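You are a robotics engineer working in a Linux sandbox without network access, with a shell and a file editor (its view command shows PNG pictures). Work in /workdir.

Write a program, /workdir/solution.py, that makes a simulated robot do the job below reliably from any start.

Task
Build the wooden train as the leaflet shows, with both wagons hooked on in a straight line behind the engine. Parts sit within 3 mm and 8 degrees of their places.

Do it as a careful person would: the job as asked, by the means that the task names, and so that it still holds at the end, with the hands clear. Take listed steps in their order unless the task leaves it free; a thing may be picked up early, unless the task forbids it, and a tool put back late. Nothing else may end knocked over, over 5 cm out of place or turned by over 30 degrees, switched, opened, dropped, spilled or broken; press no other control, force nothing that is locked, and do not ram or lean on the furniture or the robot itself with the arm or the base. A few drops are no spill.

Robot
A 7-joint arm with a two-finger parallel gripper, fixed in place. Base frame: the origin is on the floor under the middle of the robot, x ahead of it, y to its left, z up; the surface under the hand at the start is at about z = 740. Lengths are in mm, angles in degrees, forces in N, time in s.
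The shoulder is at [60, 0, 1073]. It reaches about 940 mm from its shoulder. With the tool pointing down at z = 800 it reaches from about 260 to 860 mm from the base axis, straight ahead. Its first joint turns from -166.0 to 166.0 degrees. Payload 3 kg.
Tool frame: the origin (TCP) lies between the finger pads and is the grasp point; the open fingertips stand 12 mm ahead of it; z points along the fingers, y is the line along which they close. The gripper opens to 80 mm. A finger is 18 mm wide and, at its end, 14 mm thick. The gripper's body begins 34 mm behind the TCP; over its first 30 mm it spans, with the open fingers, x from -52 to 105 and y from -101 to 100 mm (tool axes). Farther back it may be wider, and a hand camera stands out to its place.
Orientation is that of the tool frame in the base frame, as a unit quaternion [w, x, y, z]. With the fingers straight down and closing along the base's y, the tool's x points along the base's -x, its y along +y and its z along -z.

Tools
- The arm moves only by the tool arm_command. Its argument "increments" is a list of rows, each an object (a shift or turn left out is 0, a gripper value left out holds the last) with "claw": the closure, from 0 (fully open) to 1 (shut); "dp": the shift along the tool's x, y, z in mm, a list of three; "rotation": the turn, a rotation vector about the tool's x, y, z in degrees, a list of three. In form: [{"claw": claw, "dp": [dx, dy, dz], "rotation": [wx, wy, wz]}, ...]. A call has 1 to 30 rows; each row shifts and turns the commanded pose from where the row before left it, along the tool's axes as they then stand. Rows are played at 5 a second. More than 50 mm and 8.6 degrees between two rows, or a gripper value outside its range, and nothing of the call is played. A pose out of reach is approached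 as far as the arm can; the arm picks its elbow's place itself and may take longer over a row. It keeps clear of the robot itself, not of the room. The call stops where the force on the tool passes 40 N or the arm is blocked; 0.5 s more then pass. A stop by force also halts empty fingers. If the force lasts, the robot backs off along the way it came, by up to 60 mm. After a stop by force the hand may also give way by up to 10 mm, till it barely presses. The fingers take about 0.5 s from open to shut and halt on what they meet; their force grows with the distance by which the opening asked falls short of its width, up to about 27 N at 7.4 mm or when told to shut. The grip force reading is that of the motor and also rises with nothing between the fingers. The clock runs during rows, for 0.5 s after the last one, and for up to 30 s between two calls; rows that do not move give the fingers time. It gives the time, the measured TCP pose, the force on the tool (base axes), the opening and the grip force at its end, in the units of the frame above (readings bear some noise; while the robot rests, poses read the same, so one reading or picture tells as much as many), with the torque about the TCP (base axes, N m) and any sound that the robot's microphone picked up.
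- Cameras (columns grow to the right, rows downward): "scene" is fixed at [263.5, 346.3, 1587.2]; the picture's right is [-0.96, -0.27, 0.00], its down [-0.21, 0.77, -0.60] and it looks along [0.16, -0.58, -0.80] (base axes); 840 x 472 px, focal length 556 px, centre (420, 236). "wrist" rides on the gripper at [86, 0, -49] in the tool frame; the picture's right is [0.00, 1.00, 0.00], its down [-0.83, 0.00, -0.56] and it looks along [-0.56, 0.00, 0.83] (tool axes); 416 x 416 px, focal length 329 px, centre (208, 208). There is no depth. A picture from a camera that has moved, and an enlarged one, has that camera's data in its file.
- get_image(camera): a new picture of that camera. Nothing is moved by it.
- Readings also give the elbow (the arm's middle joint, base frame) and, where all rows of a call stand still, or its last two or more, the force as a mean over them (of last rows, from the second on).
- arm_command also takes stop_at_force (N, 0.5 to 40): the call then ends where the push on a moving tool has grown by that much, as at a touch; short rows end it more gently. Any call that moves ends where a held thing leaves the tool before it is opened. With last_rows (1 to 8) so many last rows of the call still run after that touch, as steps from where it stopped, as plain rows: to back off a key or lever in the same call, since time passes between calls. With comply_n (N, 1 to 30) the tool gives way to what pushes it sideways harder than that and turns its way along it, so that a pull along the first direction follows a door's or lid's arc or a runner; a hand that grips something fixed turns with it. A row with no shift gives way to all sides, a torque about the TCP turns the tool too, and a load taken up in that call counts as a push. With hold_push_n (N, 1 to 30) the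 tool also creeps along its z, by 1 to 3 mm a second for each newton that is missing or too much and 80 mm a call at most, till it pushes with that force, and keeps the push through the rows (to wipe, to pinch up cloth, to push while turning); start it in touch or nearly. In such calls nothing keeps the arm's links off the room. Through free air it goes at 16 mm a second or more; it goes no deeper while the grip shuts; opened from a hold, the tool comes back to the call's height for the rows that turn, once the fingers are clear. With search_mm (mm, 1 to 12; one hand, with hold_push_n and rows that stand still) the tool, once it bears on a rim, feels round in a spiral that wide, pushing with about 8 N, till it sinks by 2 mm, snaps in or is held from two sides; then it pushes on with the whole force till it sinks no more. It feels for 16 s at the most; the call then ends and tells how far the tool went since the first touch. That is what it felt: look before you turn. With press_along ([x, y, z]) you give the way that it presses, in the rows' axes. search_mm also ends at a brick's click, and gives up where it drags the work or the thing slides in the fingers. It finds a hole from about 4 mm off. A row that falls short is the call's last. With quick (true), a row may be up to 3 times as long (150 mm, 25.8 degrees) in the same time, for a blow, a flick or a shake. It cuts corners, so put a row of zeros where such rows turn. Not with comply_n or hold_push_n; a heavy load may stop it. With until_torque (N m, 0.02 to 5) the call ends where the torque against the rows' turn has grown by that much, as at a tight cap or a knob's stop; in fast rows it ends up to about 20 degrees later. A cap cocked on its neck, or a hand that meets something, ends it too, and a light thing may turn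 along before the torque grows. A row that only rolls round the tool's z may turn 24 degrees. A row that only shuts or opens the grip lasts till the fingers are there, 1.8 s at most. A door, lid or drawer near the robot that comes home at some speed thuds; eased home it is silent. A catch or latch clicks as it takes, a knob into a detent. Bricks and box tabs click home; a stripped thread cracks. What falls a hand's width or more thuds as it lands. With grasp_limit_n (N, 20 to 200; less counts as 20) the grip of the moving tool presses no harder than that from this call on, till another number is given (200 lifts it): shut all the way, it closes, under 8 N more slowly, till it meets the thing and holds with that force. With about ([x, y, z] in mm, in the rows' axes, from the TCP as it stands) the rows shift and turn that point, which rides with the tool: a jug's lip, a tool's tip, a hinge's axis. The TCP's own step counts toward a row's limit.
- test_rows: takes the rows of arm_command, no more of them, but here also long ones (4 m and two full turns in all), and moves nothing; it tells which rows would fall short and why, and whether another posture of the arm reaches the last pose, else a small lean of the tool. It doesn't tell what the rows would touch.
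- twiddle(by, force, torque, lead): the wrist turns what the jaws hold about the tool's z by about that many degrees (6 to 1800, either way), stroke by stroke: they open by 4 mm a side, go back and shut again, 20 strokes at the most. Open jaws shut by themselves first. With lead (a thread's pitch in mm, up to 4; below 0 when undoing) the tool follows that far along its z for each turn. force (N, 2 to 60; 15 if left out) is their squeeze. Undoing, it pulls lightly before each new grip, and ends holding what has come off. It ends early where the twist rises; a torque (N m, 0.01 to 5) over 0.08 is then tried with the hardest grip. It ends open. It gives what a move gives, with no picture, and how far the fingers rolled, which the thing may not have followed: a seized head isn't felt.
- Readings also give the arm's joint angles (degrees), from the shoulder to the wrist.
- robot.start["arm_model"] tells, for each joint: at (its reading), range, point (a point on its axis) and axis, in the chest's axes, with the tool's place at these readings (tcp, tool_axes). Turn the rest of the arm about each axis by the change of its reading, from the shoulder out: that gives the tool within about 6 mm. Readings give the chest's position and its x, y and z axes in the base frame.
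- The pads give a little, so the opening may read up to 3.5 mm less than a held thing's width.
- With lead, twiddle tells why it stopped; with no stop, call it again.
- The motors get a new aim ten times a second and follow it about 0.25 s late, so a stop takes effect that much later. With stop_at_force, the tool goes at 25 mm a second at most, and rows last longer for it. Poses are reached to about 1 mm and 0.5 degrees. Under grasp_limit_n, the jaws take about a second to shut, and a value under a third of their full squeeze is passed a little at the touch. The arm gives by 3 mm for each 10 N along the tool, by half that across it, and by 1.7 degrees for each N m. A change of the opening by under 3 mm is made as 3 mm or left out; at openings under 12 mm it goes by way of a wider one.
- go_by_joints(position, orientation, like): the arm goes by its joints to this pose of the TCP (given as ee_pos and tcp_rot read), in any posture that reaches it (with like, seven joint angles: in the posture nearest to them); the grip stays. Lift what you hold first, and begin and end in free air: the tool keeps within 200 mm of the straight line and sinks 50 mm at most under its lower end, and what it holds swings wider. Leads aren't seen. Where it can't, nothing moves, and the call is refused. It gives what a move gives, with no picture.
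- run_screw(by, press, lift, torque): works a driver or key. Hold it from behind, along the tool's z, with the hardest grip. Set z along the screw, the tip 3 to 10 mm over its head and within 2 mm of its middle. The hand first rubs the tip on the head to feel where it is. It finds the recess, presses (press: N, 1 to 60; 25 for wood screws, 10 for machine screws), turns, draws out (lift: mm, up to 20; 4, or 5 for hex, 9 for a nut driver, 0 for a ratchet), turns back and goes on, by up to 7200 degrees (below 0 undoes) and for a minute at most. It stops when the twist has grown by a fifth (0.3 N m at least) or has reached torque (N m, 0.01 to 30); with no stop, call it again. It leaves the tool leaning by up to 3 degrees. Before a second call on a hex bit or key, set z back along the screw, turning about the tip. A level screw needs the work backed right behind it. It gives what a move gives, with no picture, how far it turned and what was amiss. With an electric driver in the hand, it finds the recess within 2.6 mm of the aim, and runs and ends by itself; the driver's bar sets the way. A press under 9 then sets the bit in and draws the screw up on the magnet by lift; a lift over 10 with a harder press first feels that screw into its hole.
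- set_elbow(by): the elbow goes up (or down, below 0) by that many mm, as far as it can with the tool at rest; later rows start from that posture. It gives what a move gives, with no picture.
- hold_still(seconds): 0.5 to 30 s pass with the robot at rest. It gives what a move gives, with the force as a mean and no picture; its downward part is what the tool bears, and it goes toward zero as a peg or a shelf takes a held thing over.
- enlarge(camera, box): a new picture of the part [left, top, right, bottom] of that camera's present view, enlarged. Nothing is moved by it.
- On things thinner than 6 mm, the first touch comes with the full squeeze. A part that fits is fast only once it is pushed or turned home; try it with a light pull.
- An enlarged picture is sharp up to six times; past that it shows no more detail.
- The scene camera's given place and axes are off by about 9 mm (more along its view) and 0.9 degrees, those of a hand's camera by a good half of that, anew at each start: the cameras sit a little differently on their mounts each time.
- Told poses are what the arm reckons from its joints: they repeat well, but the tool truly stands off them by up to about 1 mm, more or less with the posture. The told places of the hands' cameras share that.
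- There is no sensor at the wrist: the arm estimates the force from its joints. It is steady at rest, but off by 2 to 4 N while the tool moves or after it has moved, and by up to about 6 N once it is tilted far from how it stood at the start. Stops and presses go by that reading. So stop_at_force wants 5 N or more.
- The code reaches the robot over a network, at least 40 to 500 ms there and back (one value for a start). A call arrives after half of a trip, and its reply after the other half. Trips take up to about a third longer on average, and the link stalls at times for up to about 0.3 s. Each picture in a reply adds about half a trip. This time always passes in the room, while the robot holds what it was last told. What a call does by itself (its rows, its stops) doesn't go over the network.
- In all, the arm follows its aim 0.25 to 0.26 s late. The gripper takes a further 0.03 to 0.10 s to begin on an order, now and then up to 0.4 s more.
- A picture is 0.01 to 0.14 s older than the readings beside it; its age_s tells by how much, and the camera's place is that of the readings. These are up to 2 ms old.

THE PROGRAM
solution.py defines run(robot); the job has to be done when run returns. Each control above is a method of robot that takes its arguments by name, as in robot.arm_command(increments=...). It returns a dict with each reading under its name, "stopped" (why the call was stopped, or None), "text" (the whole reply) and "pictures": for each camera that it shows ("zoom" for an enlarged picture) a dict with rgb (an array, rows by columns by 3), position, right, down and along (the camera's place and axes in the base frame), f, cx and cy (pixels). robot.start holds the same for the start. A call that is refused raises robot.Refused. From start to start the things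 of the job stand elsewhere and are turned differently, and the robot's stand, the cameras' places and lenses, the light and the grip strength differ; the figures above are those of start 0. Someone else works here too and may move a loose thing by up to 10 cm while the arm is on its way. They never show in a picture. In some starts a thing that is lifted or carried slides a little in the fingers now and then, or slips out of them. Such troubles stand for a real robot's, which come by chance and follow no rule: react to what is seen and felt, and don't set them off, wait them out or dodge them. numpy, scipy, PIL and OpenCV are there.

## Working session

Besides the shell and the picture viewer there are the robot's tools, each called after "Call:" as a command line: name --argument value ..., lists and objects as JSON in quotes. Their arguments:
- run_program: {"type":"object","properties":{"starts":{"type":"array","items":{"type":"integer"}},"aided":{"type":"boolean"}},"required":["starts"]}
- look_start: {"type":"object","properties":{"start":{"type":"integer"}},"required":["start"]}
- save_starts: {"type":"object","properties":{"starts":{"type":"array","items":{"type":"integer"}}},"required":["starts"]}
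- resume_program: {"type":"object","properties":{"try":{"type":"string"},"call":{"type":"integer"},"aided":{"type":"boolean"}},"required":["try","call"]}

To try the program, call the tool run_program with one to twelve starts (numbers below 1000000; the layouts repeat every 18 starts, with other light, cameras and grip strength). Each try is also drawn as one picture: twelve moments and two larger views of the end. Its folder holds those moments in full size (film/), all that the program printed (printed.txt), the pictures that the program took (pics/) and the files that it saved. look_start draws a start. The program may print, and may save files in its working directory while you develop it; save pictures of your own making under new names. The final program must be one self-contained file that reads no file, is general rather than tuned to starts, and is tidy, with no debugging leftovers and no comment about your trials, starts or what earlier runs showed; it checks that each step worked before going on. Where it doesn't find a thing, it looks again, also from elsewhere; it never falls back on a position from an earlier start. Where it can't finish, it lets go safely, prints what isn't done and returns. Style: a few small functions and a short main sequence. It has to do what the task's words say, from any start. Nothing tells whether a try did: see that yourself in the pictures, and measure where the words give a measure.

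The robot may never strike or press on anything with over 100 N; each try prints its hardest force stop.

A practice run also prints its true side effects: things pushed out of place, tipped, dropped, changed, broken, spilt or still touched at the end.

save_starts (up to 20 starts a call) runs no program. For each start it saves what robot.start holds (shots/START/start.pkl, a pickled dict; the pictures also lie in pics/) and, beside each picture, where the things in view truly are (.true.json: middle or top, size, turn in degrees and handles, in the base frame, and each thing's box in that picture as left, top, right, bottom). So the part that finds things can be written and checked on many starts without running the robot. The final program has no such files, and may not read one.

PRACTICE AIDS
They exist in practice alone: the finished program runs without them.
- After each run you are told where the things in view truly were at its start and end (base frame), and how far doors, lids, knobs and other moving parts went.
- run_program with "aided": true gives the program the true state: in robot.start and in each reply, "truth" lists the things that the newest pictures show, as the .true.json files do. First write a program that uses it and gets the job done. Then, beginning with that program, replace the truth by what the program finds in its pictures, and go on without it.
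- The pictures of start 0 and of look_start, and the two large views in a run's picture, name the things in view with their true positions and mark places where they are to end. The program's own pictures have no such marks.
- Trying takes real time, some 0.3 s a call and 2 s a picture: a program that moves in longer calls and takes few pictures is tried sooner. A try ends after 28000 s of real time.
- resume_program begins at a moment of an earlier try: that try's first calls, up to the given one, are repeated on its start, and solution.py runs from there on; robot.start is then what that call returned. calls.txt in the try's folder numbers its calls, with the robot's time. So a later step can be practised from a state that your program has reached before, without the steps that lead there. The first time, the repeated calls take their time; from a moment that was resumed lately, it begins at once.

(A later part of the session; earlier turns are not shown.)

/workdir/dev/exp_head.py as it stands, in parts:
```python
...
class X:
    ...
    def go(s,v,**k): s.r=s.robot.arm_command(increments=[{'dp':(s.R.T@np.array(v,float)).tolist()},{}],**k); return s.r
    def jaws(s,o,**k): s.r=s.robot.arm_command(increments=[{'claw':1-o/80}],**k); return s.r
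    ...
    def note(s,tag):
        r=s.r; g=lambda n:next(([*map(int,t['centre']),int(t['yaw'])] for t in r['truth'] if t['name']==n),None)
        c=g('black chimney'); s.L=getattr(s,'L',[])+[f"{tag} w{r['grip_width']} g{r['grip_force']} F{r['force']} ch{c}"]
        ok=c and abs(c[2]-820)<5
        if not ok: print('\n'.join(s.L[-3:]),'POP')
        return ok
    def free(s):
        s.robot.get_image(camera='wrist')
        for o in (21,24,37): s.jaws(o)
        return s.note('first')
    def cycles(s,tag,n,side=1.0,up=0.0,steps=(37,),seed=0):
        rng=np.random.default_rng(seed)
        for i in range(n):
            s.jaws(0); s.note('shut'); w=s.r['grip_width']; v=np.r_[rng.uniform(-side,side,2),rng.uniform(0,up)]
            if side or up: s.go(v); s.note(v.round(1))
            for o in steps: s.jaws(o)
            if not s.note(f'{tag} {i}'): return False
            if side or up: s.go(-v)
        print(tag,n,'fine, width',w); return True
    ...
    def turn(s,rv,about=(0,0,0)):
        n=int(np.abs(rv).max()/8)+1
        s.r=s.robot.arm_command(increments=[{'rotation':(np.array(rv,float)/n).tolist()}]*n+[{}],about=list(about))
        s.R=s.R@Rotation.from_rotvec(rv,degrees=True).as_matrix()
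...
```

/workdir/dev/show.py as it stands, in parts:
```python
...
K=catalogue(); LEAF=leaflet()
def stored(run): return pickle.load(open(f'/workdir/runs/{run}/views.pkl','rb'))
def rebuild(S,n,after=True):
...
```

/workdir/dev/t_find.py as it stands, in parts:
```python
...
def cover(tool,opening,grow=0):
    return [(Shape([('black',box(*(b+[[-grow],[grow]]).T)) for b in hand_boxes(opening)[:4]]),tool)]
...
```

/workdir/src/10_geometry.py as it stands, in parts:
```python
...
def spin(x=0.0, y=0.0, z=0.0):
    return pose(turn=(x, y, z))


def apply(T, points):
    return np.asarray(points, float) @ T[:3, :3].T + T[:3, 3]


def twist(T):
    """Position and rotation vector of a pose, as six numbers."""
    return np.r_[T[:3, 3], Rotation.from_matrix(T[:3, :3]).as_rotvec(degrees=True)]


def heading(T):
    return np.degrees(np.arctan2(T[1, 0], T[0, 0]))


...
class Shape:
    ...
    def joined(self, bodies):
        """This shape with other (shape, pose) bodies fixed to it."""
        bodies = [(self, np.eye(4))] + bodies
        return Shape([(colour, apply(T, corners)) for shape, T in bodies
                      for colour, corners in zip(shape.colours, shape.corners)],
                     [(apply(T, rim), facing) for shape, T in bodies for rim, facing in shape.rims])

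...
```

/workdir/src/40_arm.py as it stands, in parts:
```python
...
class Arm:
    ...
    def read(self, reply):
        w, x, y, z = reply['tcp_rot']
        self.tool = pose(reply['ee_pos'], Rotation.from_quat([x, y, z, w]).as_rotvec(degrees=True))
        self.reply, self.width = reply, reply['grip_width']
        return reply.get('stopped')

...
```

```bash
cd /workdir && python3 -c "
from PIL import Image
import glob,numpy as np,re
fs=sorted(glob.glob('runs/029_start9/pics/*wrist.png'))
o=[]
for f in fs:
    n=int(re.findall(r'(\d+)_wrist',f)[0])
    if n<128: continue
    a=np.asarray(Image.open(f)).astype(int)[190:320,140:280]
    m=((a[...,0]-a[...,2])>45)&(a[...,1]>0.7*a[...,0])
    o.append((n,int(m.sum()),round(float(np.nonzero(m)[1].mean()),1) if m.any() else 0))
print(o)"; sed -n 128,145p runs/029_start9/calls.txt
```

```text
[(156, 7227, 66.4), (158, 7221, 66.4), (163, 7088, 68.5), (165, 7096, 69.4), (167, 6949, 69.6), (170, 6914, 73.5), (172, 7065, 73.1), (174, 7196, 74.2), (176, 7045, 74.2), (178, 6955, 73.9), (180, 7076, 73.8), (182, 7008, 74.6), (184, 7245, 74.7), (187, 7153, 73.7), (189, 7043, 73.6), (191, 7109, 74.2), (193, 7114, 74.1), (195, 7094, 75.0), (197, 7116, 75.0), (199, 7265, 72.2), (202, 7276, 72.3), (204, 7239, 72.4), (206, 82, 108.2), (208, 61, 119.7), (210, 59, 119.9), (212, 48, 120.8), (214, 76, 105.4), (216, 52, 120.9), (219, 66, 106.9), (221, 63, 117.0), (223, 65, 113.6), (225, 51, 121.0), (227, 59, 121.3), (229, 84, 118.2), (231, 71, 122.6), (233, 73, 122.6), (235, 83, 100.1), (238, 61, 116.4), (240, 74, 116.8), (242, 61, 126.5), (244, 70, 124.2), (246, 74, 123.4), (249, 84, 119.7), (251, 86, 119.6), (253, 108, 115.0), (255, 76, 123.7), (258, 69, 124.0), (260, 62, 122.8), (262, 56, 122.6), (264, 66, 120.9), (266, 95, 109.9), (268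, 69, 116.8), (270, 59, 120.7), (272, 51, 121.6), (274, 61, 119.7), (276, 56, 121.5), (279, 70, 113.4), (281, 48, 120.5), (283, 56, 117.9), (285, 68, 117.9), (287, 67, 118.4), (289, 52, 118.5), (292, 91, 109.0), (294, 52, 121.2), (296, 51, 122.3), (298, 50, 121.2), (301, 80, 123.2), (303, 57, 122.5), (305, 35, 122.5), (307, 41, 121.9), (309, 39, 121.8), (311, 52, 122.0), (313, 74, 119.1), (315, 51, 122.0), (317, 45, 122.0), (319, 60, 121.7), (322, 47, 121.9), (324, 55, 122.0), (326, 61, 121.8), (328, 57, 121.8), (330, 48, 122.4), (332, 42, 122.4)]
128 223.3 s arm_command
129 223.6 s get_image
130 225.3 s arm_command
131 226.9 s arm_command
132 228.1 s arm_command
133 229.3 s arm_command
134 229.7 s get_image
135 231.1 s arm_command
136 231.4 s get_image
137 232.8 s arm_command
138 233.2 s get_image
139 234.6 s arm_command
140 234.9 s get_image
141 236.4 s arm_command
142 236.7 s get_image
143 238.2 s arm_command
144 238.5 s get_image
145 240.0 s arm_command
```

```bash
cd /workdir && python3 - <<'E'
s=open('dev/exp_head.py').read()
s=s.replace("ok=c and abs(c[2]-820)<5","d=g('yellow steam dome'); s.L[-1]+=f' dome{d}'; ok=c and abs(c[2]-820)<5 and d and abs(d[2]-813)<3")
s=s.replace("steps=(37,),seed=0):","steps=(37,),seed=0,shut=0,**k):").replace("s.jaws(0); s.note('shut'); w=s.r['grip_width'];","s.jaws(shut,**k); s.note('shut'); w=s.r['grip_width'],s.r['grip_force'];")
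open('dev/exp_head.py','w').write(s)
E
cat dev/exp_head.py - > solution.py <<'E'
def run(robot):
    x=X(robot)
    if not x.free(): return
    for o in (24.2,23.9,23.7,23.5,23.2):
        x.jaws(o); print(o,x.r['grip_width'],x.r['grip_force']); x.jaws(37)
        if not x.note('probe'): return
    if not x.cycles('light',25,shut=23.5): return
    if not x.cycles('limit',20,grasp_limit_n=20,seed=1): return
E
```

```text
(no output)
```

Call:
resume_program --try "runs/016_start9" --call 127 --aided true

```text
start 9: the program ran to its end; ended at 263 s after 22 calls; force stops 0; side effects: none; picture: runs/030_start9/film.png
truly, at the start (base frame, mm): toy engine middle [665.0, -37.0, 787.0], turned -112.0 degrees; red boiler block middle [449.0, 18.0, 760.0], turned -151.0 degrees; black chimney middle [830.0, -59.0, 762.0], turned -171.0 degrees; yellow steam dome middle [610.0, 115.0, 757.0], turned -82.0 degrees; yellow cab block middle [790.0, -115.0, 762.0], turned -77.0 degrees; black cab roof middle [519.0, -88.0, 748.0], turned -85.0 degrees; goods wagon middle [685.0, -471.0, 788.0], turned -92.0 degrees; orange long block middle [478.0, -389.0, 751.0], turned -2.0 degrees; white round block middle [675.0, -193.0, 751.0], turned 177.0 degrees; teal long block middle [784.0, 23.0, 751.0], turned 150.0 degrees; yellow round block middle [515.0, -487.0, 751.0], turned 140.0 degrees; green plank middle [508.0, 123.0, 746.0], turned 19.0 degrees; milk wagon middle [601.0, -513.0, 767.0], turned -96.0 degrees; toy milk churn middle [774.0, -172.0, 763.0], turned -71.0 degrees; toy milk churn middle [442.0, -180.0, 763.0], turned -147.0 degrees; toy milk churn middle [425.0, -481.0, 763.0], turned 5.0 degrees
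truly, at the end (base frame, mm): toy engine middle [666.0, -36.0, 787.0], turned -112.0 degrees; red boiler block middle [678.0, -5.0, 790.0], turned -111.0 degrees; black chimney middle [682.0, 12.0, 818.0], turned -123.0 degrees; yellow steam dome middle [726.0, -41.0, 763.0], turned -121.0 degrees; yellow cab block middle [659.0, -56.0, 792.0], turned -112.0 degrees; black cab roof middle [659.0, -57.0, 821.0], turned -111.0 degrees; goods wagon middle [685.0, -471.0, 788.0], turned -92.0 degrees; orange long block middle [478.0, -389.0, 751.0], turned -2.0 degrees; white round block middle [675.0, -193.0, 751.0], turned 177.0 degrees; teal long block middle [784.0, 23.0, 751.0], turned 150.0 degrees; yellow round block middle [515.0, -487.0, 751.0], turned 140.0 degrees; green plank middle [508.0, 123.0, 746.0], turned 19.0 degrees; milk wagon middle [601.0, -513.0, 767.0], turned -96.0 degrees; toy milk churn middle [774.0, -172.0, 763.0], turned -71.0 degrees; toy milk churn middle [442.0, -180.0, 763.0], turned -147.0 degrees; toy milk churn middle [425.0, -481.0, 763.0], turned 5.0 degrees
24.2 23.8 0.0
23.9 23.8 0.1
23.7 23.8 0.0
23.5 23.8 0.0
23.2 23.4 2.5
shut w23.8 g0.0 F[-0.5, 4.1, 1.3] ch[686, 12, 818, -119] dome[672, -19, 813, -97]
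[-1.   0.6  0. ] w23.8 g0.6 F[-0.2, 4.4, 1.0] ch[685, 12, 818, -119] dome[672, -19, 813, -97]
light 1 w36.6 g0.0 F[-0.2, 4.4, 1.0] ch[682, 12, 819, -123] dome[683, -17, 818, -164] POP
```

```bash
cd /workdir; ls runs/030_start9; for r in 013_start1 014_start1 015_start1 017_start9 018_start9 019_start9 020_start9 021_start9 022_start9 023_start9 024_start9 025_start9; do echo == $r; tail -4 runs/$r/printed.txt | cut -c1-170; done
```

```text
calls.txt
film
film.png
pics
printed.txt
solution.py
== 013_start1
  File "solution.py", line 3, in show
    print(tag, r['t'], r['ee_pos'], r['force'], r['grip_width'], [l for l in r['text'].split('\n') if 'heard' in l])
               ~^^^^^
KeyError: 't'
== 014_start1
    engine [564.0, -135.0, 787.0] [145.0, 52.0, 71.0] -80.0
   r block [558.0, -103.0, 790.0] [70.0, 44.0, 40.0] 100.0
   chimney [562.0, -257.0, 750.0] [24.0, 24.0, 45.0] -1.0
   am dome [565.0, -102.0, 820.0] [22.0, 22.0, 34.0] 176.0
== 015_start1
down 833.7 [-0.3, 1.3, 3.1] [[555.0, -85.0, 818.0], [562.0, -118.0, 813.0]]
open 832.3 [-0.7, -0.1, 1.0] [[553.0, -83.0, 818.0], [562.0, -115.0, 813.0]]
[ 0.3 -0.5  1.1] 833.5 [-0.6, 1.5, -0.4] [[553.0, -84.0, 818.0], [559.0, -118.0, 813.0]]
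[-1.   0.6  3.7] 836.1 [-0.1, -0.1, 1.1] [[654.0, -154.0, 755.0], [560.0, -117.0, 813.0]]
== 017_start9
27 [686.0, 11.6, 832.5] 26.7 0.1 [[686, 11, 818], [672, -19, 813]] 
30 [686.0, 11.6, 832.5] 29.7 0.1 [[687, 11, 818], [672, -19, 813]] 
33 [686.0, 11.6, 832.5] 32.7 0.1 [[688, 11, 818], [672, -19, 813]] 
37 [686.0, 11.6, 832.5] 36.6 0.0 [[688, 11, 818], [672, -19, 813]] 
== 018_start9
slow 1 [ 0.9 -0.4  0.4] [686.4, 11.6, 832.3] 37.6 0.0 [[627, -436, 750], [672, -18, 813]] POP

== 019_start9
shut t264.8 w23.4 g39.9 F[-0.3, 2.8, -0.2] ch[687, 14, 818, -122] bo[681, -2, 790, -112]
3 [-0.6 -0.9  0. ] t266.0 w23.4 g39.8 F[0.7, 3.1, -0.3] ch[686, 13, 818, -122] bo[680, -2, 790, -112]
21 t267.0 w23.4 g20.2 F[0.7, 2.9, -0.3] ch[686, 13, 818, -122] bo[680, -2, 790, -112]
24 t268.6 w24.4 g0.1 F[0.7, 2.8, -0.3] ch[866, 462, 750, -177] bo[678, -7, 790, -112]
== 020_start9
shut w17.8 g39.7 F[-1.9, 3.6, 0.2] ch[686, 13, 820, -121]
[ 0.7 -0.9  0. ] w17.8 g39.9 F[-2.2, 3.8, 0.6] ch[687, 12, 820, -121]
low 4 w36.6 g0.0 F[-2.2, 3.8, 0.7] ch[726, 55, 761, -164] POP
== 021_start9
shut w23.4 g39.8 F[-0.9, 4.3, -1.1] ch[686, 13, 818, -118]
[ 0.7 -0.9  0. ] w23.4 g39.6 F[-1.7, 5.2, -0.8] ch[686, 12, 818, -118]
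wide 4 w79.9 g0.0 F[-1.6, 5.2, -0.8] ch[781, 70, 751, 152] POP
== 022_start9
still 3 w37.6 g0.1 F[-0.5, 3.4, 0.4] ch[687, 11, 818, -118]
shut w23.4 g40.0 F[-0.7, 3.2, 0.2] ch[685, 12, 818, -118]
still 4 w37.3 g0.1 F[-0.8, 3.2, 0.1] ch[559, -186, 783, 103] POP
== 023_start9
yellow steam dome POP 4 [673. -19. 813.] [587. 224. 751.]
== 024_start9
shut w16.8 g39.7 F[-0.4, 3.9, 0.8] ch[688, 19, 825, -125] POP
13 6 [ 0.4 -0.5 13. ] w36.6 g0.1 F[0.1, 3.9, -0.7] ch[689, 19, 824, -125]
shut w16.8 g39.7 F[-0.4, 3.9, 0.8] ch[688, 19, 825, -125]
13 7 [ 0.2 -0.3 13. ] w37.0 g0.1 F[0.0, 3.5, -2.2] ch[695, 56, 751, 169] POP
== 025_start9
[688, 11, -117] [672, -19, -96] [680, -3, -112] [667, -35, -112]
[688, 11, -117] [672, -19, -96] [680, -3, -112] [667, -35, -112]
[688, 11, -117] [672, -19, -96] [680, -3, -112] [667, -35, -112]
[688, 11, -117] [672, -19, -96] [680, -3, -112] [667, -35, -112]
```

```bash
cd /workdir; grep -n -A26 "MOVE 3" runs/016_start9/log.txt | cut -c1-190 | tail -15;  grep -A32 "MOVE 4" runs/016_start9/log.txt | cut -c1-190 | sed -n 12,26p
```

```text
107-[102 t183]   locate engine v[42] [-0.0, -0.6, -0.2, 0.1, 0.0, -0.0] sup [0.8] ov [0.92] sh 0.92
108-[103 t185]   close [-0.0, 0.7, 65.1, 0.0, -0.0, 0.0] err [-0.5, -0.1, -0.7, -0.0, 0.1, 0.2]
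109-[104 t185]   hold v43 [0.0, 0.6, 0.0, 0.1, -0.1, -0.1]  sup 0.88/0.88 n 1 sh 0.59 w 20.8
110-[104 t185]   locate engine v[42, 43] [-0.2, -0.2, 0.3, -0.1, 0.2, -0.0] sup [0.86] ov [0.97] sh 0.92
111-[105 t189]   descend 24 TOUCH fix [0.0, 0.1, -0.3, -0.2, -0.2, 0.0] err [-0.7, 0.2, -4.7, 0.0, 0.2, 0.1] F [-1.8, 5.3, 2.1]
112-[106 t189]   hold v44 [0.0, 0.6, 0.0, 0.1, -0.1, -0.1]  hidden
113-[106 t189]   lowered True dome [0.9, -0.1, 0.6, -0.1, 0.1, -0.1]
114-[107 t191]   jaws 35 34.6 0.0
115-[108 t192]   move [-0.2, 0.0, -69.0, 0.0, -0.0, -0.0] err [-0.6, 0.2, -0.2, 0.1, 0.2, 0.1] F [-0.2, 2.0, -2.0] 
116-[109 t192]   locate engine v[45] [-0.6, 0.2, 0.3, 0.1, 0.0, 0.1] sup [0.76] ov [0.91] sh 0.92
117-[109 t192]   load [('boiler', np.float64(0.5), 0.88, 0.48), ('cab', np.float64(1.2), 0.97, 0.29), ('roof', np.float64(0.2), 0.96, 1.0), ('dome', np.float64(1.1), 0.58, 0.74)]
118-[109 t192] MOVE 4 chimney seat cost 8 grip [0.0, 0.0, 37.0] 24 from [-4.0, 775.0, 777.0, 21.0, 0.0, 0.0] to [1.0, 626.0, 833.0, 67.0, 0.0, 0.0]
119-[110 t195]   jaws 37 38.0 0.1
120-[112 t199]   travel [-4.0, 775.0, 862.0, 21.0, 0.0, 0.0] err [-0.8, 0.2, -0.9, 0.2, 0.1, -0.2] j [-4.2, 56.7, -0.1, 61.2, -0.1, 62.1, -21.0]
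121-[113 t199]   locate chimney v[46] [-0.7, 1.2, -0.7, 0.0, 0.0, -0.2] sup [0.88] ov [0.91] sh 1.00
[121 t210]   hold v49 [-0.0, -0.1, 0.3, -0.5, 0.1, -0.4]  sup 0.69/0.65 n 28 sh 0.74 w 23.8
[122 t215]   travel [1.0, 626.0, 917.0, 67.0, -0.0, 0.0] err [-0.9, 0.0, 0.3, -0.0, -0.0, -0.0] j [-8.9, 24.4, 10.7, 109.4, -5.4, 47.1, -63.6]
[123 t215]   hold v50 [0.0, -0.1, 0.2, -0.4, 0.0, -0.4]  sup 0.69/0.68 n 28 sh 0.74 w 23.8
[123 t215]   locate engine v[50] [0.5, -0.3, 0.4, -0.0, -0.3, 0.1] sup [0.68] ov [0.91] sh 0.79
[124 t218]   close [0.3, -0.1, 64.7, 0.0, 0.3, -0.1] err [-0.3, 0.8, 1.1, -0.0, -0.3, 0.2]
[125 t218]   hold v51 [-0.0, 0.0, -0.0, -0.0, 0.0, 0.0] SLID [-0.1, -0.2, -0.0, -0.8, 0.8, -0.3] sup 0.64/0.56 n 28 sh 0.74 w 23.8
[125 t218]   locate engine v[50, 51] [-0.3, -0.1, -0.6, -0.1, 0.3, -0.1] sup [0.68] ov [0.94] sh 0.78
[126 t222]   descend 24 TOUCH fix [0.5, -0.2, 0.2, -0.5, -1.0, 0.1] err [-0.6, -0.3, -3.7, 0.1, 0.0, 0.1] F [-1.3, 4.0, 1.1]
[127 t222]   hold v52 [0.1, -0.1, -0.1, -0.2, -0.1, -0.3]  sup 0.57/0.57 n 28 sh 0.54 w 23.8
[127 t222]   lowered True chimney [0.9, -0.8, -0.6, -0.2, -0.0, -0.3]
[128 t222] SOUND heard: thud
[128 t224]   jaws 37 36.6 0.0
[129 t224] SOUND heard: thud, thud, thud
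[129 t226]   move [-1.2, 1.0, -69.0, -0.0, 0.0, -0.0] err [-0.2, 0.4, -0.3, 0.1, 0.0, 0.1] F [-1.2, 1.2, -0.1] 
[130 t226]   locate engine v[53] [1.9, 0.2, -0.5, 0.2, -0.5, -0.2] sup [0.52] ov [0.75] sh 0.81
```

```bash
cd /workdir && grep -h "descend\|lowered" runs/016_start{1,3,9}/log.txt runs/012_start9/log.txt | grep -B1 lowered | grep -v '^--' | cut -c1-170 | paste - - | sed 's/\[[0-9]* t[0-9]*\] *//g; s/fix.*err/err/'
```

```text
descend 30.3 TOUCH err [0.1, 0.7, -3.7, -0.2, 0.1, -0.0] F [-0.6, 0.0, 0.7]	lowered True boiler [0.0, 0.8, 0.2, 0.3, -0.1, 0.0]
descend 63.2 TOUCH err [1.4, -1.1, -4.3, -0.0, -0.1, -0.0] F [-1.7, -0.3, 1.3]	lowered True cab [0.3, 0.6, 0.1, -0.1, 0.3, 0.2]
descend 19.2 TOUCH err [0.2, 0.4, -4.4, 0.1, -0.1, 0.0] F [-2.2, -0.4, 1.5]	lowered True roof [-0.2, 0.2, 0.3, 0.0, -0.2, -0.0]
descend 24 TOUCH err [0.5, -0.8, -5.2, 0.2, 0.1, 0.2] F [-1.5, -0.9, 0.6]	lowered True dome [-0.8, -0.1, 0.8, -0.2, 0.2, -0.1]
descend 24 TOUCH err [0.0, -0.4, -3.4, 0.1, 0.0, -0.1] F [-0.1, 0.9, 1.2]	lowered True chimney [0.6, 0.1, -0.7, 0.1, 0.0, 0.0]
descend 30.3 TOUCH err [-0.3, 0.2, -3.5, 0.0, 0.2, 0.0] F [1.6, -0.8, -0.3]	lowered True boiler [0.0, 0.2, -0.1, -0.0, -0.1, -0.1]
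descend 63.2 TOUCH err [0.6, -0.3, -2.9, -0.0, -0.0, 0.0] F [1.4, 0.3, -0.7]	lowered True cab [0.0, 0.1, -1.0, 0.1, 0.4, -0.2]
descend 19.2 TOUCH err [-0.0, -0.2, -4.3, -0.2, 0.3, -0.0] F [2.9, 2.5, 1.4]	lowered True roof [-0.6, 0.2, 0.2, 0.2, 0.5, -0.4]
descend 24 TOUCH err [0.5, 0.0, -4.3, 0.1, 0.1, 0.1] F [1.6, 1.2, 0.9]	lowered True dome [-0.3, 0.5, 0.3, 0.1, 0.2, 0.0]
descend 24 TOUCH err [-0.7, -0.2, -4.0, 0.2, 0.2, -0.0] F [1.6, 0.1, -0.2]	lowered True chimney [1.0, 0.5, 0.1, 0.1, 0.1, -0.1]
descend 30.3 TOUCH err [1.0, -0.7, -4.0, -0.1, -0.2, 0.0] F [-0.7, 2.6, 1.1]	lowered True boiler [0.5, -1.0, -0.2, 0.1, -0.3, -0.0]
descend 63.2 TOUCH err [-0.0, -0.3, -4.1, -0.0, -0.2, -0.0] F [-0.3, 3.4, 0.6]	lowered True cab [0.3, -1.0, -0.1, -0.1, -0.1, -0.2]
descend 19.2 TOUCH err [-0.4, -0.1, -4.4, -0.1, -0.2, -0.0] F [-1.6, 4.0, 0.7]	lowered True roof [0.1, -0.9, -0.0, -0.1, 0.0, -0.2]
descend 24 TOUCH err [-0.7, 0.2, -4.7, 0.0, 0.2, 0.1] F [-1.8, 5.3, 2.1]	lowered True dome [0.9, -0.1, 0.6, -0.1, 0.1, -0.1]
descend 24 TOUCH err [-0.6, -0.3, -3.7, 0.1, 0.0, 0.1] F [-1.3, 4.0, 1.1]	lowered True chimney [0.9, -0.8, -0.6, -0.2, -0.0, -0.3]
```

```bash
cd /workdir && dev/build.sh && cat dev/load.py dev/show.py dev/ed.py dev/build.sh; for r in 016_start1 016_start3 016_start9; do grep -B4 lowered runs/$r/log.txt | grep "locate\|hold\|lowered" | sed 's/\[[0-9]* t[0-9]*\] *//' | awk '{printf "%s %s %s %s | ", $1,$2,$3,$4} /lowered/{print ""}'; done
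```

```text
import glob,pickle,json,time,sys,os
for f in sorted(glob.glob('/workdir/src/*.py')): exec(compile(open(f).read(),f,'exec'))
NAMES={'toy engine':'engine','red boiler block':'boiler','black chimney':'chimney','yellow steam dome':'dome','yellow cab block':'cab','black cab roof':'roof','goods wagon':'goods wagon','orange long block':'orange block','white round block':'white ring','teal long block':'teal block','yellow round block':'yellow ring','green plank':'plank','milk wagon':'milk wagon','toy milk churn':'churn','orange tail lamp':'lamp'}
def true_pose(t): return pose((*t['centre'][:2],740),(0,0,t['yaw']))@shift({'toy engine':-14.5}.get(t['name'],0))
def overlay(view,bodies,k=1,blockers=True):
    im=cv2.resize(view.image[...,::-1].astype('u1'),None,fx=k,fy=k,interpolation=cv2.INTER_CUBIC)
    for i,(sh,T) in enumerate(bodies):
        ch,_=visible_edges(sh,T,view,[b for j,b in enumerate(bodies) if j!=i and blockers])
        for p in view.project(apply(T,sh.edge[ch])): cv2.circle(im,tuple(((p+0.5)*k*16-8).astype(int)),10,(255,0,255),-1,cv2.LINE_AA,4)
    return im
def montage(ims,cols,name):
    ims=list(ims)+[np.zeros_like(ims[0])]*(-len(ims)%cols)
    cv2.imwrite(name,np.vstack([np.hstack(ims[i:i+cols]) for i in range(0,len(ims),cols)]))
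PAL=np.array([(128,128,128),(0,0,255),(0,128,255),(100,170,220),(0,255,255),(0,200,0),(200,200,0),(255,0,0),(255,255,255),(0,0,0)],'f4')
def show_colours(v):
    c=v.colours.copy(); c[3]*=0.9; c[0]*=0.9
    k=c.argmax(0); m=c.max(0)[...,None]
    return (PAL[k]*m+(1-m)*np.array([160,60,160])).astype('u1')
def survey_data(n): return pickle.load(open(f'/workdir/runs/008_start{n}/data.pkl','rb'))
def draw_layout(L,extra=(),S=0.6,tools=()):
    c=L.area.points.mean(0); im=np.full((600,700,3),170,'u1')
    px=lambda p:np.c_[350-(p[:,1]-c[1])*S,300-(p[:,0]-c[0])*S].round().astype('i4')
    cv2.polylines(im,[px(L.area.points[L.area.vertices])],True,(0,0,0),1)
    for sh,T in L.bodies():
        for col,cs in sorted(zip(sh.colours,sh.corners),key=lambda x:x[1][:,2].max()): cv2.fillConvexPoly(im,cv2.convexHull(px(apply(T,cs))),PAL[COLOURS.index(col)].tolist())
    for sh,T in extra:
        for cs in sh.corners: cv2.polylines(im,[cv2.convexHull(px(apply(T,cs)))],True,(255,0,255),1)
    for T,bx in tools:
        for b in bx[:8]: cv2.polylines(im,[cv2.convexHull(px(apply(T,box(*b.T))))],True,(0,80,0),1)
    return im
# show.py RUN n1 n2 ... : overlays of stored views (model as it was at the NEXT stored view)
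exec(open('/workdir/dev/load.py').read())
K=catalogue(); LEAF=leaflet()
def stored(run): return pickle.load(open(f'/workdir/runs/{run}/views.pkl','rb'))
def rebuild(S,n,after=True):
    e=S[n-1]; nx=S[min(n,len(S)-1)] if after else e
    v=View(dict(e['cam'],rgb=cv2.imdecode(e['rgb'],-1)),nx['D'],tint=nx['tint']); v.tool=v.told@inv(e['mount']); v.cover=[(fingers(round(e['width'])),v.tool)]
    B=[]
    for name,T,load in nx['things']:
        if name==e['held'] and (name!='churn' or norm(T[:3,3]-v.tool[:3,3])<120): continue
        B+=[(K[name].shape,T)]+[(K[p].shape,T@s) for p,s in load]
    H=(K[e['held']].shape,v.tool@(nx['hold'] if nx['held']==e['held'] else e['hold'])) if e['held'] else None
    return v,B,H,e
if __name__=='__main__' and len(sys.argv)>2:
    S=stored(sys.argv[1]); ims=[]; k=float(os.environ.get('K',1))
    for a in sys.argv[2:]:
        n=int(a.rstrip('rc')); v,B,H,e=rebuild(S,n)
        im=cv2.resize(show_colours(v),None,fx=k,fy=k) if a[-1]=='c' else overlay(v,[] if a[-1]=='r' else B+([H] if H else []),k)
        cv2.putText(im,a,(4,18),0,0.6,(0,255,255),2); ims.append(im)
    montage(ims,min(len(ims),int(os.environ.get('C',4))),'/workdir/dev/a.png')
def sub(path, old, new, all=False):
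    path='/workdir/'+path; s=open(path).read()
    assert s.count(old)>=1 and (all or s.count(old)==1), (path, s.count(old), old)
    open(path,'w').write(s.replace(old,new))
def between(path, a, b, new):
    path='/workdir/'+path; s=open(path).read()
    i=s.index(a); j=s.index(b,i+1) if b else len(s)
    open(path,'w').write(s[:i]+new+s[j:])
#!/bin/sh
# dev/build.sh [final]
cd /workdir
if [ "$1" = final ]; then cat src/*.py > solution.py; else cat src/*.py dev/tail.py > solution.py; fi
python3 -m py_compile solution.py
hold v22 [-0.1, -0.2, | locate engine v[21, 22] | hold v23 [-0.3, -0.2, | lowered True boiler [0.0, | 
hold v34 [-0.2, 0.3, | locate engine v[33, 34] | hold v35 [-0.3, 0.3, | lowered True cab [0.3, | 
hold v41 [0.3, 0.2, | locate engine v[40, 41] | hold v42 [0.3, 0.2, | lowered True roof [-0.2, | 
hold v48 [0.0, -0.5, | locate engine v[47, 48] | hold v49 [0.0, -0.5, | lowered True dome [-0.8, | 
hold v55 [0.0, -0.6, | locate engine v[54, 55] | hold v56 [0.1, -0.6, | lowered True chimney [0.6, | 
hold v22 [-0.1, -0.1, | locate engine v[21, 22] | hold v23 [-0.3, -0.1, | lowered True boiler [0.0, | 
hold v29 [0.2, -0.1, | locate engine v[28, 29] | hold v30 [-0.1, -0.1, | lowered True cab [0.0, | 
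hold v40 [0.0, -0.2, | locate engine v[39, 40] | hold v41 [0.0, -0.3, | lowered True roof [-0.6, | 
hold v47 [0.0, -0.1, | locate engine v[46, 47] | hold v48 [0.0, -0.1, | lowered True dome [-0.3, | 
hold v54 [-0.0, -0.5, | locate engine v[53, 54] | hold v55 [0.0, -0.4, | lowered True chimney [1.0, | 
hold v22 [-0.2, 0.5, | locate engine v[21, 22] | hold v23 [-0.2, 0.4, | lowered True boiler [0.5, | 
hold v29 [-0.0, 0.4, | locate engine v[28, 29] | hold v30 [-0.1, 0.3, | lowered True cab [0.3, | 
hold v36 [0.5, 0.1, | locate engine v[35, 36] | hold v37 [0.4, 0.1, | lowered True roof [0.1, | 
hold v43 [0.0, 0.6, | locate engine v[42, 43] | hold v44 [0.0, 0.6, | lowered True dome [0.9, | 
hold v51 [-0.0, 0.0, | locate engine v[50, 51] | hold v52 [0.1, -0.1, | lowered True chimney [0.9, | 
```

```bash
cd /workdir && cat > dev/t_tip.py <<'E'
import sys; sys.argv=sys.argv[:1]
exec(open('/workdir/dev/show.py').read())
for run,ns in (('016_start1',(22,34,41,48,55)),('016_start3',(22,29,40,47,54)),('016_start9',(22,29,36,43,51))):
    S=stored(run)
    for step,n in enumerate(ns):
        (v0,B,H0,e0),(v1,_,H1,e1)=rebuild(S,n),rebuild(S,n+1,False)
        v0.cover.append(H0); v1.cover.append(H1)
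        name,T,load=[t for t in e1['things'] if t[0]=='engine'][0]
        sh=K['engine'].shape.joined([(K[p].shape,s) for p,s in load])
        R=(2,1.5,1,0.7,0.5); ax=spin(z=heading(T))
        T0,s0,h0=fit(sh,T,[v0],[],(1,1,0.3,0.3,0.1,0.3),ax,R)
        T1,s1,h1=fit(sh,T0,[v1],[],(2,1,0.1,1,0.1,0.3),ax,R)
        p=np.array(STEPS[step][2])+(0,0,10)
        print(run,STEPS[step][0],'seat moved',(apply(inv(T0)@T1,p)-p).round(2),'rot',twist(inv(T0)@T1)[3:].round(2),f'{s0:.2f} {s1:.2f} sh {h1:.2f}','part-seat',(apply(inv(T0),H1[1][:3,3])-STEPS[step][2]).round(2))
E
OMP_NUM_THREADS=1 python3 dev/t_tip.py; python3 dev/show.py 016_start9 43 44 51 52
```

```text
016_start1 boiler seat moved [ 0.24  0.33 -0.  ] rot [-0.12 -0.    0.01] 0.79 0.71 sh 0.22 part-seat [ 0.68  0.7  -0.23]
016_start1 cab seat moved [-0.33  0.04  0.01] rot [-0.18 -0.02  0.08] 0.81 0.84 sh 0.28 part-seat [ 0.23  0.78 -0.33]
016_start1 roof seat moved [0.54 0.13 0.05] rot [-0.27 -0.    0.14] 0.70 0.66 sh 0.58 part-seat [-0.24  0.38  0.21]
016_start1 dome seat moved [ 1.07 -0.17  0.13] rot [ 0.18 -0.07  0.11] 0.62 0.50 sh 0.83 part-seat [0.83 0.29 0.96]
016_start1 chimney seat moved [-0.26  0.04 -0.16] rot [-0.01 -0.    0.01] 0.63 0.58 sh 0.70 part-seat [-0.58 -0.17 -0.71]
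016_start3 boiler seat moved [ 0.26 -0.01 -0.11] rot [-0.27 -0.07  0.07] 0.78 0.77 sh 0.22 part-seat [ 0.61  0.05 -0.3 ]
016_start3 cab seat moved [ 0.09  0.08 -0.  ] rot [ 0.16 -0.01  0.02] 0.86 0.85 sh 0.28 part-seat [-0.38  0.   -1.14]
016_start3 roof seat moved [1.64 0.24 0.03] rot [-0.02  0.01 -0.04] 0.86 0.71 sh 0.58 part-seat [ 0.71 -0.26  0.32]
016_start3 dome seat moved [-0.1   0.28 -0.04] rot [-0.01 -0.06 -0.01] 0.84 0.74 sh 0.84 part-seat [ 0.3  -0.39  0.43]
016_start3 chimney seat moved [-0.11  0.02  0.03] rot [0.19 0.03 0.01] 0.59 0.65 sh 0.65 part-seat [-0.93 -0.45  0.13]
016_start9 boiler seat moved [-1.69  0.8  -0.09] rot [ 0.13  0.15 -0.29] 0.89 0.76 sh 0.49 part-seat [-0.57  1.05 -0.29]
016_start9 cab seat moved [-0.02  0.51  0.01] rot [-0.31 -0.    0.17] 0.78 0.84 sh 0.32 part-seat [-0.58  0.88 -0.36]
016_start9 roof seat moved [-0.84  0.69 -0.05] rot [-0.53 -0.06  0.34] 0.61 0.55 sh 0.59 part-seat [-0.01  0.72 -0.26]
016_start9 dome seat moved [-0.45  0.2   0.11] rot [ 0.02 -0.01 -0.13] 0.82 0.71 sh 0.78 part-seat [-0.85  0.18  0.47]
016_start9 chimney seat moved [ 0.05 -0.01 -0.  ] rot [ 0.37 -0.07 -0.02] 0.67 0.63 sh 0.63 part-seat [-0.87  0.72 -0.52]
```

View /workdir/dev/a.png

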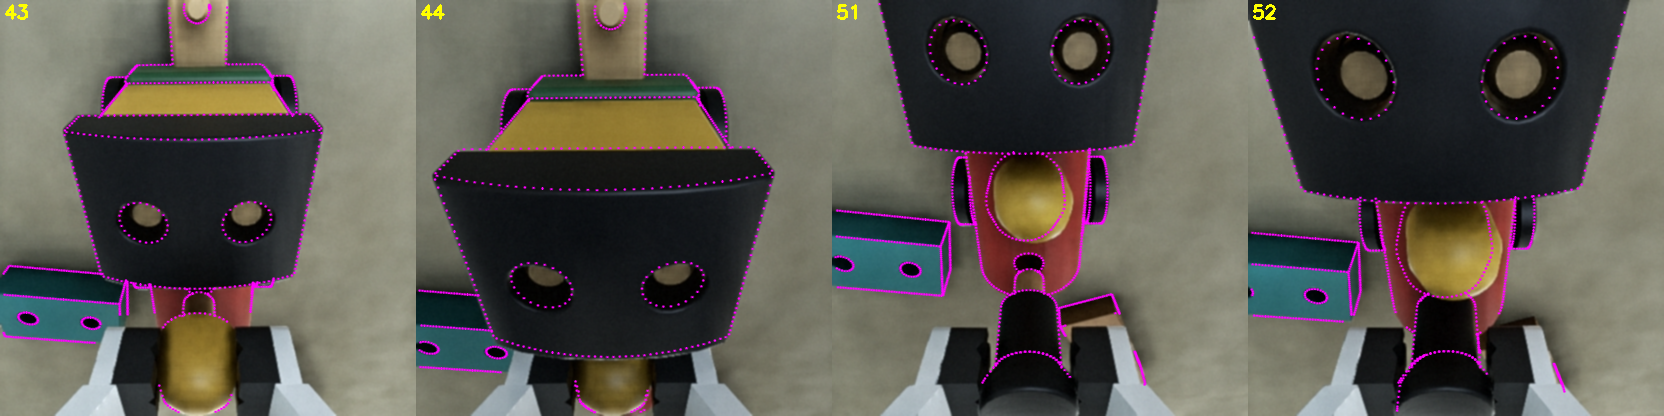

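```bash
cd /workdir; cat dev/exp_head.py - > solution.py <<'E'
def run(robot):
    x=X(robot)
    if not x.free(): return
    x.go(0.7*np.array([0.93,-0.37,0]))
    x.turn((3,0,0),about=(0,0,30))
    if not x.cycles('tilt3',20): return
    x.turn((-6,0,0),about=(0,0,30))
    if not x.cycles('tilt-3',20,seed=2): return
E
```

```text
(no output)
```

Call:
resume_program --try "runs/016_start9" --call 127 --aided true

```text
start 9: the program ran to its end; ended at 239 s after 14 calls; force stops 0; side effects: ft chimney is still touched; picture: runs/031_start9/film.png
truly, at the start (base frame, mm): toy engine middle [665.0, -37.0, 787.0], turned -112.0 degrees; red boiler block middle [449.0, 18.0, 760.0], turned -151.0 degrees; black chimney middle [830.0, -59.0, 762.0], turned -171.0 degrees; yellow steam dome middle [610.0, 115.0, 757.0], turned -82.0 degrees; yellow cab block middle [790.0, -115.0, 762.0], turned -77.0 degrees; black cab roof middle [519.0, -88.0, 748.0], turned -85.0 degrees; goods wagon middle [685.0, -471.0, 788.0], turned -92.0 degrees; orange long block middle [478.0, -389.0, 751.0], turned -2.0 degrees; white round block middle [675.0, -193.0, 751.0], turned 177.0 degrees; teal long block middle [784.0, 23.0, 751.0], turned 150.0 degrees; yellow round block middle [515.0, -487.0, 751.0], turned 140.0 degrees; green plank middle [508.0, 123.0, 746.0], turned 19.0 degrees; milk wagon middle [601.0, -513.0, 767.0], turned -96.0 degrees; toy milk churn middle [774.0, -172.0, 763.0], turned -71.0 degrees; toy milk churn middle [442.0, -180.0, 763.0], turned -147.0 degrees; toy milk churn middle [425.0, -481.0, 763.0], turned 5.0 degrees
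truly, at the end (base frame, mm): toy engine middle [666.0, -37.0, 787.0], turned -112.0 degrees; red boiler block middle [679.0, -6.0, 790.0], turned -113.0 degrees; black chimney middle [270.0, -126.0, 759.0], turned -152.0 degrees; yellow steam dome middle [513.0, -62.0, 757.0], turned -105.0 degrees; yellow cab block middle [658.0, -59.0, 792.0], turned -113.0 degrees; black cab roof middle [657.0, -59.0, 821.0], turned -112.0 degrees; goods wagon middle [685.0, -471.0, 788.0], turned -92.0 degrees; orange long block middle [478.0, -389.0, 751.0], turned -2.0 degrees; white round block middle [675.0, -193.0, 751.0], turned 177.0 degrees; teal long block middle [784.0, 23.0, 751.0], turned 150.0 degrees; yellow round block middle [515.0, -487.0, 751.0], turned 140.0 degrees; green plank middle [508.0, 123.0, 746.0], turned 19.0 degrees; milk wagon middle [601.0, -513.0, 767.0], turned -96.0 degrees; toy milk churn middle [774.0, -172.0, 763.0], turned -71.0 degrees; toy milk churn middle [442.0, -180.0, 763.0], turned -147.0 degrees; toy milk churn middle [425.0, -481.0, 763.0], turned 5.0 degrees
shut w23.4 g40.5 F[-1.9, 2.5, -0.2] ch[685, 12, 818, -117] dome[672, -19, 813, -97]
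[-1.   0.6  0. ] w23.4 g40.5 F[-0.8, 2.2, -0.3] ch[684, 13, 818, -117] dome[672, -18, 813, -96]
tilt3 1 w37.6 g0.0 F[-1.0, 2.3, -0.3] ch[420, -116, 769, 94] dome[548, -47, 761, -144] POP
```

```bash
cd /workdir; cat > dev/t_tip.py <<'E'
import sys; sys.argv=sys.argv[:1]
exec(open('/workdir/dev/show.py').read())
for run,ns in (('016_start1',(55,)),('016_start3',(54,)),('016_start9',(51,))):
    S=stored(run)
    for n in ns:
        (v0,B,H0,e0),(v1,_,H1,e1)=rebuild(S,n),rebuild(S,n+1,False)
        v0.cover.append(H0); v1.cover.append(H1)
        name,T,load=[t for t in e1['things'] if t[0]=='engine'][0]
        R=(3,2,1.5,1,0.7,0.5); ax=spin(z=heading(T))
        for p,s in load:
            if p=='cab': continue
            others=[(K['engine'].shape,T)]+[(K[q].shape,T@r) for q,r in load if q!=p]
            sp=(1,1,0.1,5,1,0.1) if p=='dome' else (1,1,0.1,0.1,0.1,1)
            T0,s0,h0=fit(K[p].shape,T@s,[v0],others,sp,ax,R)
            T1,s1,h1=fit(K[p].shape,T0,[v1],others,sp,ax,R)
            c=K[p].shape.centre
            print(run,p,'off',(apply(inv(T)@T0,c)-apply(s,c)).round(2),twist(inv(T)@T0@inv(s))[3:].round(1),'moved',(apply(inv(T)@T1,c)-apply(inv(T)@T0,c)).round(2),f'{s0:.2f} {s1:.2f} sh {h1:.2f}')
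        print('  held above',twist(inv(T)@H0[1])[:3].round(2),'seated',twist(inv(T)@H1[1])[:3].round(2),(inv(T)@H1[1])[:2,2].round(3))
E
OMP_NUM_THREADS=1 python3 dev/t_tip.py; K=2 C=2 python3 dev/show.py 016_start3 54 55
```

```text
016_start1 boiler off [-0.1   0.1   0.02] [ 0.  -0.   0.2] moved [-0.34  0.26  0.  ] 0.79 0.71 sh 0.27
016_start1 roof off [ 0.03 -0.1  -0.13] [-0.  -0.  -0.1] moved [-0.39  0.22 -0.22] 0.84 0.84 sh 0.73
016_start1 dome off [-1.12  0.28  0.04] [-7.9 -0.6 -0. ] moved [-0.09  0.78  0.07] 0.99 1.00 sh 1.00
  held above [-36.68  -1.14  75.44] seated [-37.09  -0.09  55.4 ] [-0.002  0.002]
016_start3 boiler off [-0.08  0.28  0.01] [0.  0.  0.6] moved [-0.43  0.02  0.03] 0.84 0.87 sh 0.28
016_start3 roof off [-0.09  0.06 -0.08] [-0.  -0.  -0.6] moved [-0.29  0.02 -0.02] 0.87 0.85 sh 0.73
016_start3 dome off [ 0.29 -1.1   0.04] [ 9.5 -0.3 -0. ] moved [-0.2  -0.18  0.07] 1.00 1.00 sh 0.65
  held above [-37.04  -0.94  75.34] seated [-37.44  -0.37  56.14] [-0.004  0.   ]
016_start9 boiler off [-0.72 -0.22 -0.02] [-0.  -0.  -0.6] moved [-0.21  0.61  0.  ] 0.81 0.88 sh 0.28
016_start9 roof off [ 0.12 -0.   -0.1 ] [-0.  -0.  -0.1] moved [-0.05 -0.1   0.1 ] 0.83 0.85 sh 0.68
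016_start9 dome off [-0.82 -1.32  0.06] [ 7.4 -1.1  0.1] moved [-0.27 -0.11  0.1 ] 0.95 1.00 sh 0.72
  held above [-37.41  -0.27  75.14] seated [-37.36   0.72  55.57] [-0.001 -0.001]
```

View /workdir/dev/a.png

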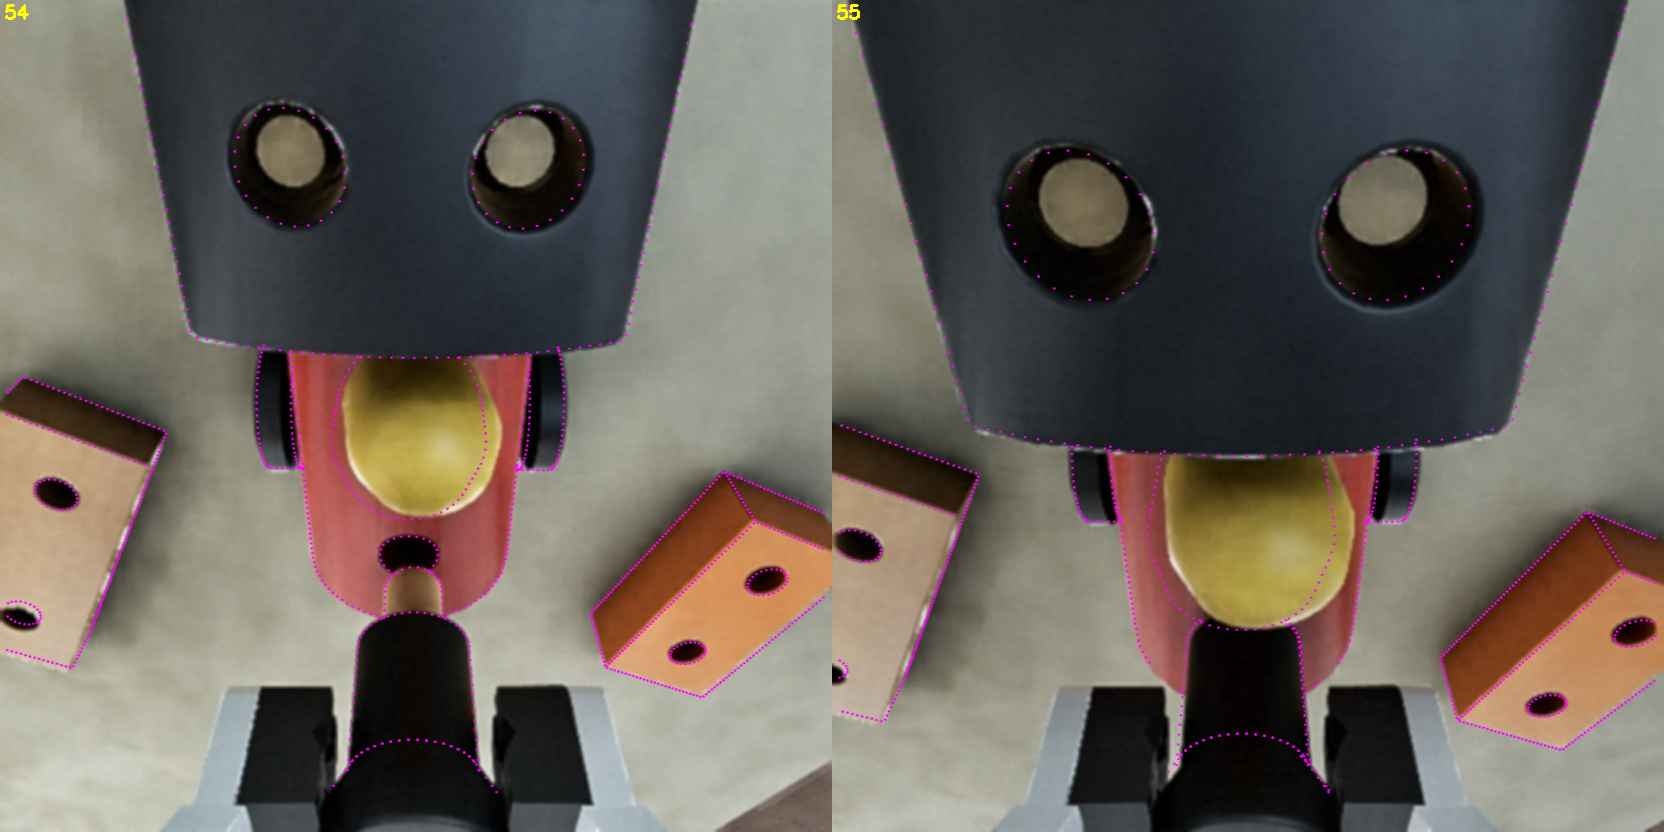

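```bash
cd /workdir; cat dev/exp_head.py - > solution.py <<'E'
def run(robot):
    x=X(robot); x.go((0,0,15)); rng=np.random.default_rng(0)
    P=lambda:np.array(x.r['ee_pos'])
    def step(v,rest=0): x.r=robot.arm_command(increments=[{'dp':(x.R.T@np.array(v,float)).tolist()}]+[{}]*rest)
    for ax in (0,1):
        p=P(); o=[]
        for s in [1]*6+[-1]*12+[1]*6:
            step(np.eye(3)[ax]*0.3*s); o.append(round(float((P()-p)[ax]),1))
        print(ax,o)
    for gain in (1.0,0.7):
      for k in range(6):
        d=np.r_[rng.uniform(-1,1,2),0]; tgt=P()+d; o=[]
        for i in range(5):
            step((tgt-P())*(1 if i==0 else gain)); o.append((P()-tgt).round(1).tolist())
        print(gain,d[:2].round(1),' '.join(f'{a:.1f},{b:.1f}' for a,b,c in o),o[-1][2])
E
```

```text
(no output)
```

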